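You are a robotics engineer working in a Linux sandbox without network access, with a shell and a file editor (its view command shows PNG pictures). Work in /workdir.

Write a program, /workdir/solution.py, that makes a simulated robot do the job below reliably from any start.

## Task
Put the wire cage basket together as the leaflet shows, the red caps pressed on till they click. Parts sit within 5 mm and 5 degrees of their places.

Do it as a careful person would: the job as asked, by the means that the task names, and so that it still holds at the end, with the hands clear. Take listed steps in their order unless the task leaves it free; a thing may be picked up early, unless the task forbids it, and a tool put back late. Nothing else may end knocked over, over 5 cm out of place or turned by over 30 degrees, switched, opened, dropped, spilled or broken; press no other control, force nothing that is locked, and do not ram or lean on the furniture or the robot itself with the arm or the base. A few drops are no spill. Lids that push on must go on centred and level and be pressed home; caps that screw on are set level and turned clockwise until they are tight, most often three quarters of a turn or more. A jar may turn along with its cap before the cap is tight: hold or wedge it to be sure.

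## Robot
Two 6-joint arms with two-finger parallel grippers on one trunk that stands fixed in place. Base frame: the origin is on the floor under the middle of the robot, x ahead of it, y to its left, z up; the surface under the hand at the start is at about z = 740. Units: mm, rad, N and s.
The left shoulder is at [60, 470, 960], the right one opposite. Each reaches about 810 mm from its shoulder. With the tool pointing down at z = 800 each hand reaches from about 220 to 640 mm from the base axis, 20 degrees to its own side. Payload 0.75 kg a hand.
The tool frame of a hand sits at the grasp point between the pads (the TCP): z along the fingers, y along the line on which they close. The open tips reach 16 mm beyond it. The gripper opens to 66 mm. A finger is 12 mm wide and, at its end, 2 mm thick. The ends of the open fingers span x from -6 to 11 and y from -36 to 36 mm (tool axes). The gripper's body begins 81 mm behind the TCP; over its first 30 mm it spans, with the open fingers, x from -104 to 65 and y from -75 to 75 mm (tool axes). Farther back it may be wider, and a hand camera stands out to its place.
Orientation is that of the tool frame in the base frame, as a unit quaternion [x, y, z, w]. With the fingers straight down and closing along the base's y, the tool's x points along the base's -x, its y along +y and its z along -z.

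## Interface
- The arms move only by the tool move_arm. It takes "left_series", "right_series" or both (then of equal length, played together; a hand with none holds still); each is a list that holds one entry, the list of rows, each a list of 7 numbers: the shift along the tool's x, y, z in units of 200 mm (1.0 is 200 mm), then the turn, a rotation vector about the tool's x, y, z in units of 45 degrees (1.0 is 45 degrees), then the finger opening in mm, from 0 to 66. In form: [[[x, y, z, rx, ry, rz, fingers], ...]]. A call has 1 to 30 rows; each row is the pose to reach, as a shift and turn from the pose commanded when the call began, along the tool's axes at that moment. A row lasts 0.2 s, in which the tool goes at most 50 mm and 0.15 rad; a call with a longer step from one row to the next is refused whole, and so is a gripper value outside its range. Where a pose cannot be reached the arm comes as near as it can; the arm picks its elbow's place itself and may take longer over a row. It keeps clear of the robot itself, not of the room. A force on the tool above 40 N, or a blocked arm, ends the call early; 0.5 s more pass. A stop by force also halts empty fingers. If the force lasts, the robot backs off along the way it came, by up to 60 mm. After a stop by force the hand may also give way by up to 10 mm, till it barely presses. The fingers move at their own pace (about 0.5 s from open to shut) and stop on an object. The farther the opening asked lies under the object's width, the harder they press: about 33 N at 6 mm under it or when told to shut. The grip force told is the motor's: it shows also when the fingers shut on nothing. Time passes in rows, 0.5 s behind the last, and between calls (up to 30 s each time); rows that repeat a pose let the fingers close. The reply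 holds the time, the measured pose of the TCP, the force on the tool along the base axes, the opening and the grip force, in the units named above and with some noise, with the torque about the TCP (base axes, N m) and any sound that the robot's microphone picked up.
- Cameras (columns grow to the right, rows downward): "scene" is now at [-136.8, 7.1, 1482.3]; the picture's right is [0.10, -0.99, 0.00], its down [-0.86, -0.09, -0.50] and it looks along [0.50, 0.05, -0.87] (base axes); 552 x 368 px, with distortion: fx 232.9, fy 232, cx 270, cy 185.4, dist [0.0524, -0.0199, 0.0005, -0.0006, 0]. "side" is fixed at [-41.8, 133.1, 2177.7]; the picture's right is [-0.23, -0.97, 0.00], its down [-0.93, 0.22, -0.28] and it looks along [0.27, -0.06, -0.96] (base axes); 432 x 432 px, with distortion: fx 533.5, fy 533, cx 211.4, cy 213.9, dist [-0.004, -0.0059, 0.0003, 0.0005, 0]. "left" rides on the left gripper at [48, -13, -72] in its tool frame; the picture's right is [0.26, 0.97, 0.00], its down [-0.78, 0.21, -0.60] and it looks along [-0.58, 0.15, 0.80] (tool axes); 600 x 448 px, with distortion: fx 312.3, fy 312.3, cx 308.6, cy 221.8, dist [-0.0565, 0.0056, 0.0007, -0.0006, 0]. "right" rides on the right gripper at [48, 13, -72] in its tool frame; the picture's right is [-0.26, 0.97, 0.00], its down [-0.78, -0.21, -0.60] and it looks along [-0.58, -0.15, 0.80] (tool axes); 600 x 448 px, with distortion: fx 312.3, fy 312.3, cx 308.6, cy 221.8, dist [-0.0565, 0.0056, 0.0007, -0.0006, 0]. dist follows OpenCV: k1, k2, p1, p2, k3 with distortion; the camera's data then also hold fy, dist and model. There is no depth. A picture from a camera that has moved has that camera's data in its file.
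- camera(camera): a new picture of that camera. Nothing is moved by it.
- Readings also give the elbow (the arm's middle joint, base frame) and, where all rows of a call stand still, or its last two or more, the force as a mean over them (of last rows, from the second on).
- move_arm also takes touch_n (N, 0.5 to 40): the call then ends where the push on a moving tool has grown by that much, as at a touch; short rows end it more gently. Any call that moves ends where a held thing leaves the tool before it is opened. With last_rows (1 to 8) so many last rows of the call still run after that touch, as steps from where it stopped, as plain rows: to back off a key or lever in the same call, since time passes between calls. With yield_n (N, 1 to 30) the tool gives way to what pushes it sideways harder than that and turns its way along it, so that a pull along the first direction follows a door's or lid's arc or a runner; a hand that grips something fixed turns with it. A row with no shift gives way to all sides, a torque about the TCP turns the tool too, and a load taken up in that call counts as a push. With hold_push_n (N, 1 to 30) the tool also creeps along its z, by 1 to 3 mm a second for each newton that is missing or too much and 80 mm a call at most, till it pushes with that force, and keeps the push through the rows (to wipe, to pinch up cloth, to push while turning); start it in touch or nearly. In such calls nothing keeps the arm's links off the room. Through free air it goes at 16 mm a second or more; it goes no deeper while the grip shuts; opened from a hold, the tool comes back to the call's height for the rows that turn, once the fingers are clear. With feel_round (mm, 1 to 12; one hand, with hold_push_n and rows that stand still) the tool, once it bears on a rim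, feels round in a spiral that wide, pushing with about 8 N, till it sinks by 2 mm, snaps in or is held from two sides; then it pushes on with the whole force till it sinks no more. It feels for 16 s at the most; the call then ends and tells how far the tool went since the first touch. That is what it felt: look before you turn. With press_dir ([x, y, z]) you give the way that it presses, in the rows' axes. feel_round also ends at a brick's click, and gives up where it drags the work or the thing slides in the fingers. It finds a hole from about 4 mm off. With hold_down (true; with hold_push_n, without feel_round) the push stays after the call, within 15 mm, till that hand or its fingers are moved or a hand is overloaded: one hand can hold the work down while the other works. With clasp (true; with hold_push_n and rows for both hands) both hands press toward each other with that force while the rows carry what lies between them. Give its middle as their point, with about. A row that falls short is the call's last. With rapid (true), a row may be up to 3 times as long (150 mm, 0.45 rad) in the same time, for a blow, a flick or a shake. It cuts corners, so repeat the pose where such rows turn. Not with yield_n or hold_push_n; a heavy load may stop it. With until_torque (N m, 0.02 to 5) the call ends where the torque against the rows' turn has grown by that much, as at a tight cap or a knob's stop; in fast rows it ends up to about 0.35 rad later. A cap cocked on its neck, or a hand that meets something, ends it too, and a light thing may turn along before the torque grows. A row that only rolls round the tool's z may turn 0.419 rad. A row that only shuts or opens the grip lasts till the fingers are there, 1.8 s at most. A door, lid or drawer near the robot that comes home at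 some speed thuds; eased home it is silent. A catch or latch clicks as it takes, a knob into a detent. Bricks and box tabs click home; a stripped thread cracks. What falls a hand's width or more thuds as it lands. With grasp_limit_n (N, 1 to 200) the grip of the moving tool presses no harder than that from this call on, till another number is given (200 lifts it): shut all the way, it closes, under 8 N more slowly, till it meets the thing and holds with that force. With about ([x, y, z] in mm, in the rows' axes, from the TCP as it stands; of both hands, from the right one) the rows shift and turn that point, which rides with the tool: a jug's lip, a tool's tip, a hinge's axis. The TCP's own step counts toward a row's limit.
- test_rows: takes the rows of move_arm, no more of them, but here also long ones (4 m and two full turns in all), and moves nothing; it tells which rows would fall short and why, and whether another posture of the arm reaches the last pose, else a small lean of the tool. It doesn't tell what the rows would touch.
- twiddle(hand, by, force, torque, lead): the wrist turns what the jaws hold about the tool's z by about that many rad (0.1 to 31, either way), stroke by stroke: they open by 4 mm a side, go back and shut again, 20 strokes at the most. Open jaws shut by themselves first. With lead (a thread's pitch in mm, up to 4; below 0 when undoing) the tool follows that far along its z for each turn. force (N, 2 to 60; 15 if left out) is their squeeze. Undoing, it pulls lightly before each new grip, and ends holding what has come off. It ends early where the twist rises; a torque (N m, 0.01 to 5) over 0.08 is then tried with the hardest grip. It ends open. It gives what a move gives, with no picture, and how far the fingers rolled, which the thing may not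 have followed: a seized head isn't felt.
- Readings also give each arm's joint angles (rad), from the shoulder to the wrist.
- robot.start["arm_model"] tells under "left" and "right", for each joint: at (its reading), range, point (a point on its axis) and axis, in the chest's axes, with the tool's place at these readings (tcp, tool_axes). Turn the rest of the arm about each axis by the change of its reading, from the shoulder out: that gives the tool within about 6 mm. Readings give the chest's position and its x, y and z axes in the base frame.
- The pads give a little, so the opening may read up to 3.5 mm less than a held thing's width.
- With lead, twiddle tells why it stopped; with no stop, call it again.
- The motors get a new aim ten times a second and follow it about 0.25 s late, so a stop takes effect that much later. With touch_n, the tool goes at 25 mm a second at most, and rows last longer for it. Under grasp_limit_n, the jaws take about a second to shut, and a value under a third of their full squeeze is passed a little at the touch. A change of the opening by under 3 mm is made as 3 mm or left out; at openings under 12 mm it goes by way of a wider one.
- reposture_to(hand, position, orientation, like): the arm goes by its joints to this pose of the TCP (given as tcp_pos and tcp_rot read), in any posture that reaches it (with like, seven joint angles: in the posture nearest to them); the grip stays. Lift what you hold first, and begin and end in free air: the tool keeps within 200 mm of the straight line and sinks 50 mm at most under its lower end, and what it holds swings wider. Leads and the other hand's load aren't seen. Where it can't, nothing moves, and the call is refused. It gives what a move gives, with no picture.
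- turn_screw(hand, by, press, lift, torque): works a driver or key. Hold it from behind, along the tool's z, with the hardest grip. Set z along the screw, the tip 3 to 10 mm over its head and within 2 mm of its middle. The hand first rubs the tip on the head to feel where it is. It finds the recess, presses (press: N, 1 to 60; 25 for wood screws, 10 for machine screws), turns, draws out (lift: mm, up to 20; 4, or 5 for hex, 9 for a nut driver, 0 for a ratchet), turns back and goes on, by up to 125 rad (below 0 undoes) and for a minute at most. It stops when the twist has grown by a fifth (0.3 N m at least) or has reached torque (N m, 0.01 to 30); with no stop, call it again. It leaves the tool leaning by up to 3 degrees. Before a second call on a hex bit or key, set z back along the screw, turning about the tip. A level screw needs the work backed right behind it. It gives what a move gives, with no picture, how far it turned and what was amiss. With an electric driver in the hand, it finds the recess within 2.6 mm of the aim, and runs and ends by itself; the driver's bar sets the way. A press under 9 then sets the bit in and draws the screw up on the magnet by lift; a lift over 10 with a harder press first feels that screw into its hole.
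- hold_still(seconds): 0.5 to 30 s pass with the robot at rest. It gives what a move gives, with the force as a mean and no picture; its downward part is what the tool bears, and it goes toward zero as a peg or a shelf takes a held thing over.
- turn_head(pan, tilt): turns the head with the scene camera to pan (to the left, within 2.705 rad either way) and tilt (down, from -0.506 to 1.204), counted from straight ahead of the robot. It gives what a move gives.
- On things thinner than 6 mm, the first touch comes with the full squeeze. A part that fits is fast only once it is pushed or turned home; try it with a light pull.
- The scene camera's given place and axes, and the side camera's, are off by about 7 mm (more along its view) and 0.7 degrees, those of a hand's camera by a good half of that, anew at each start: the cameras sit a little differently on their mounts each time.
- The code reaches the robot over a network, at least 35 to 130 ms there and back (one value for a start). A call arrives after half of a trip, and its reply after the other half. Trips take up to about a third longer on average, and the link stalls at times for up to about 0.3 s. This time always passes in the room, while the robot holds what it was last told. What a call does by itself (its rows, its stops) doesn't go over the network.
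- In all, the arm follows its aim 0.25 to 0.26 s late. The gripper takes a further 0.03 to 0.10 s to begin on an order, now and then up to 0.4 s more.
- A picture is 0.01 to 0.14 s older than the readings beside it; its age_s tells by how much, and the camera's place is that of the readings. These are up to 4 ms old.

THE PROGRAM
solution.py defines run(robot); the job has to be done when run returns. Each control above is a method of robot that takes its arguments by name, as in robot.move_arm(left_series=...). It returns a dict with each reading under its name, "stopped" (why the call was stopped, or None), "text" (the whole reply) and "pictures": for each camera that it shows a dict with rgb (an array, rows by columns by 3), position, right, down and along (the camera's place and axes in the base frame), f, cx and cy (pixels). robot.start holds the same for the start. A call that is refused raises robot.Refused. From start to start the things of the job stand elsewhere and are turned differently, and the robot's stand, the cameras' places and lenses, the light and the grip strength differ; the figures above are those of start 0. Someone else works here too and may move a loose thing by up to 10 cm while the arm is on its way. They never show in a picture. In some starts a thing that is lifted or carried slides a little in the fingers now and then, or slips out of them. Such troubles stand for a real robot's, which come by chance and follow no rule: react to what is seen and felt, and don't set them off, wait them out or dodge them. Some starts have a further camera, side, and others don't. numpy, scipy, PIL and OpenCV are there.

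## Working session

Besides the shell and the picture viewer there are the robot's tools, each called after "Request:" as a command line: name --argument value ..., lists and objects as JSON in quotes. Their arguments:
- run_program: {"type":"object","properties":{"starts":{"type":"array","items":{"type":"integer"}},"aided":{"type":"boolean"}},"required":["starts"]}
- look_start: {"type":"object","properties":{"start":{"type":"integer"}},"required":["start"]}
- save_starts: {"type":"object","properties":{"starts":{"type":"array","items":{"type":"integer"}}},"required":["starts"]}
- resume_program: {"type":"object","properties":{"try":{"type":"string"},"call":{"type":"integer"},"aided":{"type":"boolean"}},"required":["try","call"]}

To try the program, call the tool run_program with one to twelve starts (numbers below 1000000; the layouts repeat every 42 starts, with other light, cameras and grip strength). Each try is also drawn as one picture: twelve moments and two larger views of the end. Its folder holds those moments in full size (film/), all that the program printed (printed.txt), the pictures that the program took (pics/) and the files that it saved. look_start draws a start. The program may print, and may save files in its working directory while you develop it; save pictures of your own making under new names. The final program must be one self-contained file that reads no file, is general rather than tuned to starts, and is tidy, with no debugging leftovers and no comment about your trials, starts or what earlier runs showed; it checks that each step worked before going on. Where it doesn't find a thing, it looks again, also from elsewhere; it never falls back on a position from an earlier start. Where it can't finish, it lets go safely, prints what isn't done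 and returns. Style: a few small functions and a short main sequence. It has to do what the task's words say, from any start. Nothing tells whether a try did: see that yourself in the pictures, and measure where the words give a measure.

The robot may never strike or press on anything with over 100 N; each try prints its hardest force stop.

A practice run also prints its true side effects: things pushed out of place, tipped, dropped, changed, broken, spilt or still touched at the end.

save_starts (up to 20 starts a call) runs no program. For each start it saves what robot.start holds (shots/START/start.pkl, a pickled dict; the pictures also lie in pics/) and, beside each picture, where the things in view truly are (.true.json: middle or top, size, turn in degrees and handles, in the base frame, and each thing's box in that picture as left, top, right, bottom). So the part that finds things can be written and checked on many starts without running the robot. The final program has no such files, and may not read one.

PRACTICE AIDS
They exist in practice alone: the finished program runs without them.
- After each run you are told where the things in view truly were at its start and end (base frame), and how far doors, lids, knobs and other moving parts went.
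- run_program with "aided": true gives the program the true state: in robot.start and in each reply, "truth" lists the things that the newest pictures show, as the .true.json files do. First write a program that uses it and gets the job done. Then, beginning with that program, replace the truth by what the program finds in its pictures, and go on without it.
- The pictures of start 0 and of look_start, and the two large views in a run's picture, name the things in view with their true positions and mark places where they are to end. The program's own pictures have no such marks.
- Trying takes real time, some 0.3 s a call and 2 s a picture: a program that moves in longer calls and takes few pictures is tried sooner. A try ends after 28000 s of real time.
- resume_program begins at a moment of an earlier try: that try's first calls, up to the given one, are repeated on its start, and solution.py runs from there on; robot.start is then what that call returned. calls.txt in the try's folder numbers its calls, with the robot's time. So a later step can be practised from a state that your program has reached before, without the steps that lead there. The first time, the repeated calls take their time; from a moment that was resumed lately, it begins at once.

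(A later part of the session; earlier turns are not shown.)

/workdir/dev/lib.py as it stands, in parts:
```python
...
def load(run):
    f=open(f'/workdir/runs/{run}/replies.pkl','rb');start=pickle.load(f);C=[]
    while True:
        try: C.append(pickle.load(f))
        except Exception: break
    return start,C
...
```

View /tmp/m.png

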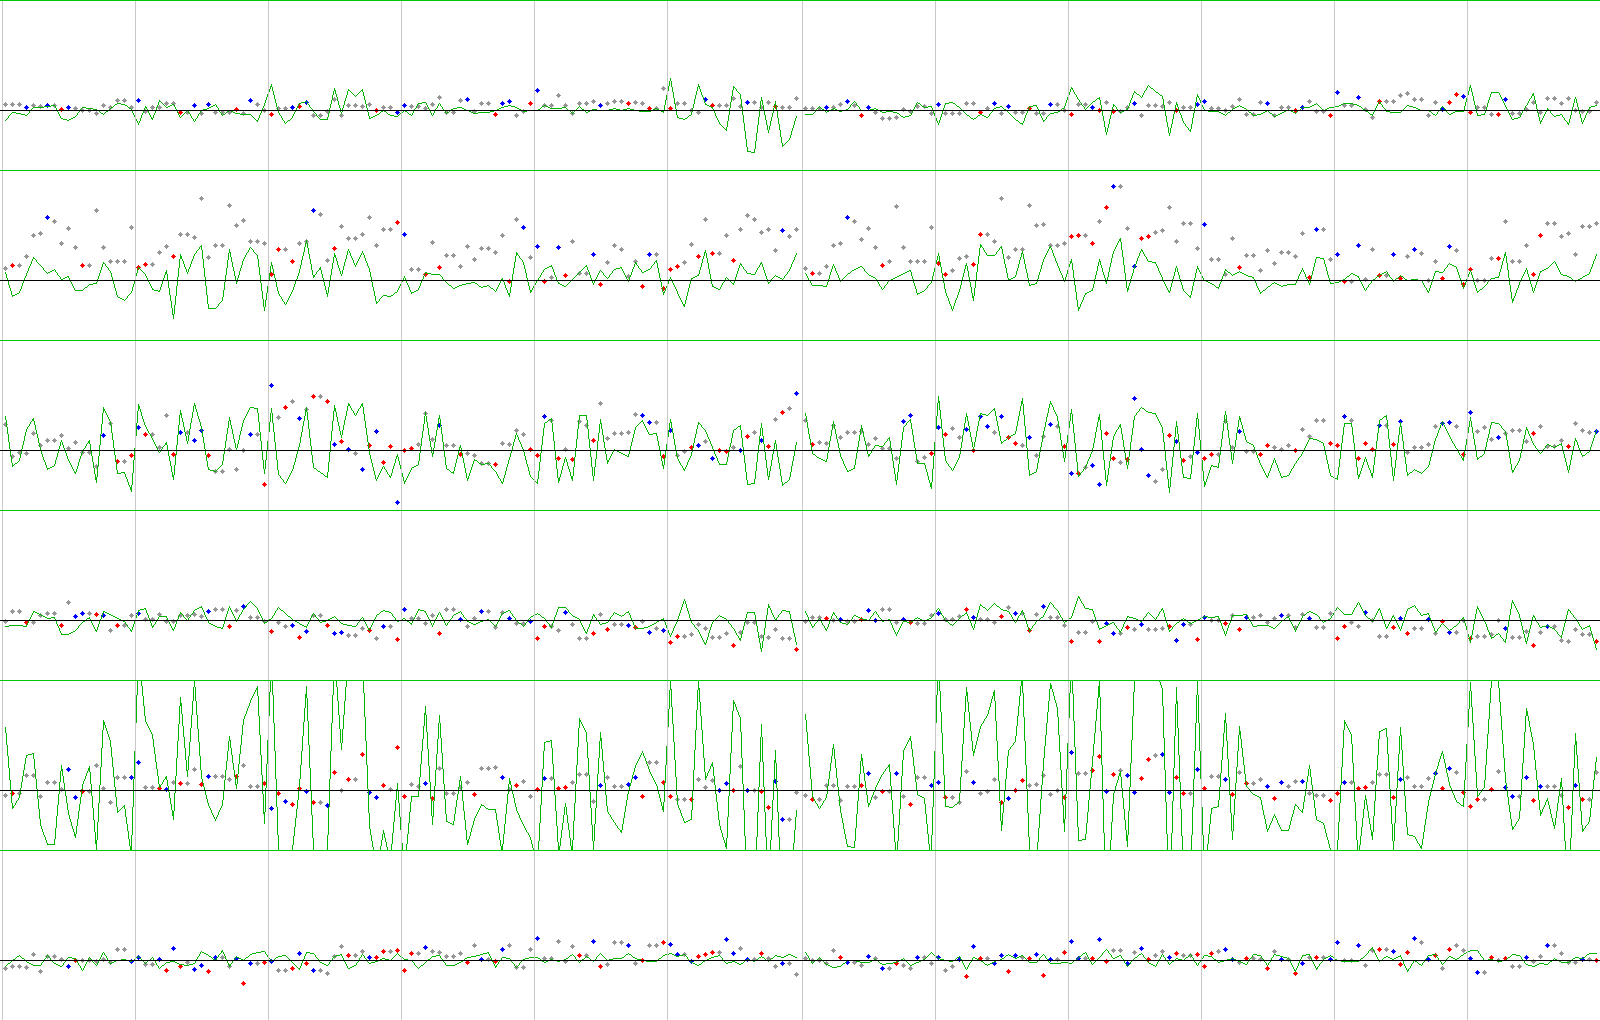

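```bash
cd /workdir/dev; cat > j5.py <<'E'
from j3 import *
def ang(r,side): return np.delete(r[side+'_joint angles'],2)*(1 if side=='right' else np.array([-1,1,1,-1,1,-1]))
D=[d for d in pickle.load(open(f'/workdir/runs/009_start3/D.pkl','rb')) if d[4]<3];side='right'
for d in D[:57]:
    if d[4]==0: q0=d[1];print(q0*57.3)
    q=ang(d[3],side)+0.00077
    print(d[4],'cmd',np.int32(np.round((d[1]-q0)*1000)),'q',np.int32(np.round((q-q0)*1000)),'e',np.int32(np.round((q-d[1])*1000)),'F',d[3][side+'_contact_force'],d[3]['time'])
E
python3 j5.py
```

```text
[53.1 13.2 83.8 -8.4 75.8 54.7]
0 cmd [0 0 0 0 0 0] q [ 3  7 13  0 -2 -4] e [ 3  7 13  0 -2 -4] F [-2.5, -4.9, -1.7] 7.6
1 cmd [ 0 20 19 -5  6  1] q [ 3 28 16  0  5 -2] e [ 4  8 -3  5 -1 -2] F [0.7, 0.4, 1.7] 8.5
2 cmd [ 0 20 19 -5  6  1] q [ 3 28 18  0  5 -2] e [ 4  8 -1  5 -1 -2] F [0.4, -0.1, 1.3] 9.9
1 cmd [-5 16 19  5 -1  1] q [-3 29 18  4  7 -2] e [ 2 13 -1 -1  8 -3] F [-1.7, -3.0, -1.2] 10.9
1 cmd [-6  6  9  7 -1 -5] q [-3 29 18  6  7 -2] e [ 3 23  9  0  8  4] F [-2.1, -2.2, -2.9] 11.8
1 cmd [-6  4 15  1  9  5] q [-4 29 18  4  7  0] e [ 2 24  3  3 -2 -5] F [1.0, 1.4, -2.0] 12.6
1 cmd [-16 -18  13   0   1  -1] q [-13  14  18   4   5   1] e [ 3 32  5  4  4  3] F [2.8, 3.9, -0.1] 13.5
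2 cmd [-16 -18  13   0   1  -1] q [-13  12  18   4   5   1] e [ 3 30  5  4  4  3] F [2.5, 3.6, -0.7] 14.9
1 cmd [ 9 -8 10 15  4  2] q [ 9 12 18 13  5  3] e [ 1 19  8 -2  1  1] F [-0.3, -2.0, -0.2] 15.9
1 cmd [ -5 -15  17   4 -11  -8] q [ -3  12  18  13   0 -11] e [ 2 27  1 10 11 -2] F [2.6, 1.3, 0.2] 16.7
1 cmd [-2 -5 14  4 -1 -7] q [-1 12 18  6 -4 -7] e [ 2 17  4  3 -3  0] F [2.5, 1.7, 1.1] 17.6
1 cmd [ 1 20 19 -2  5 -7] q [ 1 29 18  2  5 -7] e [ 0  8 -1  4  0  0] F [-0.9, -0.8, 0.7] 18.5
2 cmd [ 1 20 19 -2  5 -7] q [ 1 29 18  2  5 -7] e [ 0  8 -1  4  0  0] F [-1.8, -1.9, 0.0] 19.9
1 cmd [  2  -7  26   3 -11  -6] q [ 1 29 18  6  2 -6] e [-1 36 -8  3 13  0] F [3.8, 4.5, 1.1] 20.9
1 cmd [-2 12  3 -4  1 -7] q [ 1 29 11 -1  2 -6] e [ 3 17  8  3  2  1] F [-3.4, -4.7, -2.7] 21.8
1 cmd [-1 19 -5  5  9 -5] q [ 1 29  9  0  3 -6] e [ 2 10 14 -4 -6  0] F [-2.9, -3.3, -1.6] 22.6
1 cmd [ -6  19  18   8  -4 -15] q [-1 29 13  6  3 -9] e [ 5 10 -5 -2  7  6] F [1.0, 2.4, 2.4] 23.5
2 cmd [ -6  19  18   8  -4 -15] q [-1 29 13  6  3 -9] e [ 5 10 -5 -2  7  6] F [0.7, 1.8, 2.8] 24.9
1 cmd [ -3   2  24   4 -14 -13] q [ -1  29  22   7  -7 -13] e [ 2 27 -2  3  7  0] F [4.1, 4.9, 2.1] 25.7
[ 42.   39.2  46.1 -20.9  70.9  44.7]
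0 cmd [0 0 0 0 0 0] q [ 5  7 12  4 15  2] e [ 5  7 12  4 15  2] F [-7.5, -6.8, -1.5] 27.8
1 cmd [ 6 18  7  3 13  7] q [ 6 26 16  4 15  5] e [ 0  9  9  1  2 -2] F [-5.1, -3.5, -0.9] 28.6
2 cmd [ 6 18  7  3 13  7] q [ 8 26 16  4 15  5] e [ 2  9  9  1  2 -2] F [-3.8, -3.8, 0.3] 30.1
1 cmd [  6  12  14   1  17 -15] q [  8  26  16   5  19 -14] e [ 2 14  2  4  1  1] F [-1.6, -0.4, 0.6] 31.1
1 cmd [ 1  8 -2  5  4 10] q [ 5 26 16  5  5  5] e [ 4 18 18  0  1 -5] F [-0.4, 0.1, -0.6] 31.9
1 cmd [ 1 17 30  5  2 -9] q [ 5 30 28  5  7 -3] e [ 4 13 -2  0  5  6] F [1.3, 1.6, 3.5] 32.8
1 cmd [11  6  7  4  7 10] q [10 30 16  7 12  7] e [ 0 24  9  3  4 -3] F [-5.3, -4.7, -2.5] 33.7
2 cmd [11  6  7  4  7 10] q [10 30 16  7 12  9] e [ 0 24  9  3  4 -1] F [-0.5, -0.4, -0.5] 35.1
1 cmd [2 8 6 6 1 8] q [ 5 30 12  9 12  4] e [ 3 22  6  3 11 -4] F [-6.4, -5.8, -2.4] 36.0
1 cmd [ 10 -13 -15   7  29  -5] q [ 8 28 -4  9 33 -7] e [-1 41 11  2  3 -2] F [-0.6, -0.5, -3.1] 36.9
1 cmd [-4 16  5  0  6  7] q [-1 28  3  5 14  2] e [ 4 12 -2  5  8 -5] F [0.4, 0.5, 2.5] 37.7
1 cmd [ 0 12 13 -2  6 -5] q [-1 30  3  4 14 -3] e [ -1  18 -10   6   7   2] F [0.6, 0.9, 2.2] 38.5
2 cmd [ 0 12 13 -2  6 -5] q [-1 30  3  4 14 -3] e [ -1  18 -10   6   7   2] F [0.6, -0.1, 1.6] 40.0
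1 cmd [ 2 -8  2 12  9  3] q [ 1 30  3  9 15  0] e [-1 38  1 -3  6 -2] F [-3.2, -2.5, -2.9] 41.1
1 cmd [ 5  2 12  6 11 -6] q [ 5 30  3 11 19 -5] e [ 1 28 -9  6  7  1] F [-0.2, -0.6, 0.1] 42.0
1 cmd [ 6  0  2 -2  6 16] q [ 5 30  3  5 19  5] e [ -1  30   1   8  13 -11] F [-3.7, -3.1, -1.9] 42.9
1 cmd [ -4  10 -11   3  16   1] q [ 1 30 -2  5 19  0] e [ 5 20  9  2  3 -1] F [-5.4, -4.4, -3.3] 43.7
2 cmd [ -4  10 -11   3  16   1] q [-1 30 -2  5 19  0] e [ 3 20  9  2  3 -1] F [-5.9, -5.4, -2.6] 45.1
1 cmd [-1 11 23  7 25  5] q [-1 30  7  7 29  4] e [  1  19 -16   0   4   0] F [0.5, 0.9, 2.3] 46.0
[ 55.8  51.   28.2  23.4  66.1 -37.4]
0 cmd [0 0 0 0 0 0] q [-1  3 33 -5 -8  0] e [-1  3 33 -5 -8  0] F [-7.6, -9.9, -2.2] 49.7
1 cmd [-5  6 14 -2  9  4] q [-3 22 31 -3  8  0] e [ 2 16 17 -1 -1 -4] F [3.5, 5.9, 1.4] 50.7
2 cmd [-5  6 14 -2  9  4] q [-3 22 36 -5  4  0] e [ 2 16 22 -3 -5 -4] F [4.7, 6.4, 2.3] 52.1
1 cmd [-10  20   8 -10  14  14] q [ -8  29  33 -12   8  10] e [ 2 10 25 -2 -7 -4] F [3.3, 4.8, 1.1] 53.4
1 cmd [ 0 10  4 14 16 -6] q [ 3 29 20  6 18 -2] e [ 2 19 16 -8  2  4] F [-0.3, 0.4, -0.6] 54.4
1 cmd [-6  9 -4 -2  5 13] q [-1 29 17 -7  6 12] e [ 5 20 21 -5  0 -1] F [-4.4, -6.7, -3.4] 55.2
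1 cmd [  3 -30  16 -13  18   4] q [  1   5  43 -10  13   0] e [-2 35 28  3 -5 -4] F [3.5, 6.3, 0.1] 56.3
2 cmd [  3 -30  16 -13  18   4] q [  1   3  43 -10  13   0] e [-2 33 28  3 -5 -4] F [6.0, 9.6, -0.4] 57.7
1 cmd [ 1 -7 37  9  0  6] q [ 1  3 62  7 -6  0] e [ 0 10 25 -2 -7 -6] F [4.0, 5.8, 1.7] 58.5
1 cmd [-5  8  0  8  1  1] q [ 1 24  3  2 11  3] e [ 6 17  3 -6  9  2] F [-7.2, -9.9, -2.8] 59.4
1 cmd [ 1 -1 12 -6  8 -6] q [ -1  26  17 -12   9   1] e [-2 27  5 -5  1  7] F [-1.9, -3.9, -0.7] 60.2
1 cmd [-4  5 11 -3  7  9] q [ -1  26  12 -10  13  12] e [ 3 21  1 -7  6  3] F [-7.0, -9.6, -3.0] 61.1
2 cmd [-4  5 11 -3  7  9] q [ -1  26  10 -10  13  12] e [ 3 21 -1 -7  6  3] F [-6.3, -9.3, -1.8] 62.5
1 cmd [-4  6  7 -6 -1  7] q [ -1  29  -2 -10  18  12] e [ 2 23 -9 -4 19  5] F [-7.0, -9.8, -2.6] 63.6
1 cmd [ -8  -2  19  -1   6 -13] q [ -4  29  22  -5   6 -11] e [ 3 32  3 -4  0  2] F [2.1, 2.6, -0.7] 64.5
1 cmd [ 0 12 -2  2  3 -6] q [ 1 29  8 -7  1 -4] e [ 1 18 10 -8 -3  2] F [3.7, 6.0, 2.2] 65.4
1 cmd [ -2   6  17 -13  23  -2] q [  1  31  12 -15  27   3] e [ 2 26 -5 -2  3  5] F [1.5, 2.6, 1.3] 66.2
2 cmd [ -2   6  17 -13  23  -2] q [  1  31  20 -15  25   3] e [ 2 26  3 -2  1  5] F [4.0, 6.3, 1.7] 67.7
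1 cmd [-10  17  11  -1   6   3] q [-10  46 -15 -10  29   8] e [ -1  30 -26  -9  22   5] F [0.3, -0.5, 1.1] 68.7
```

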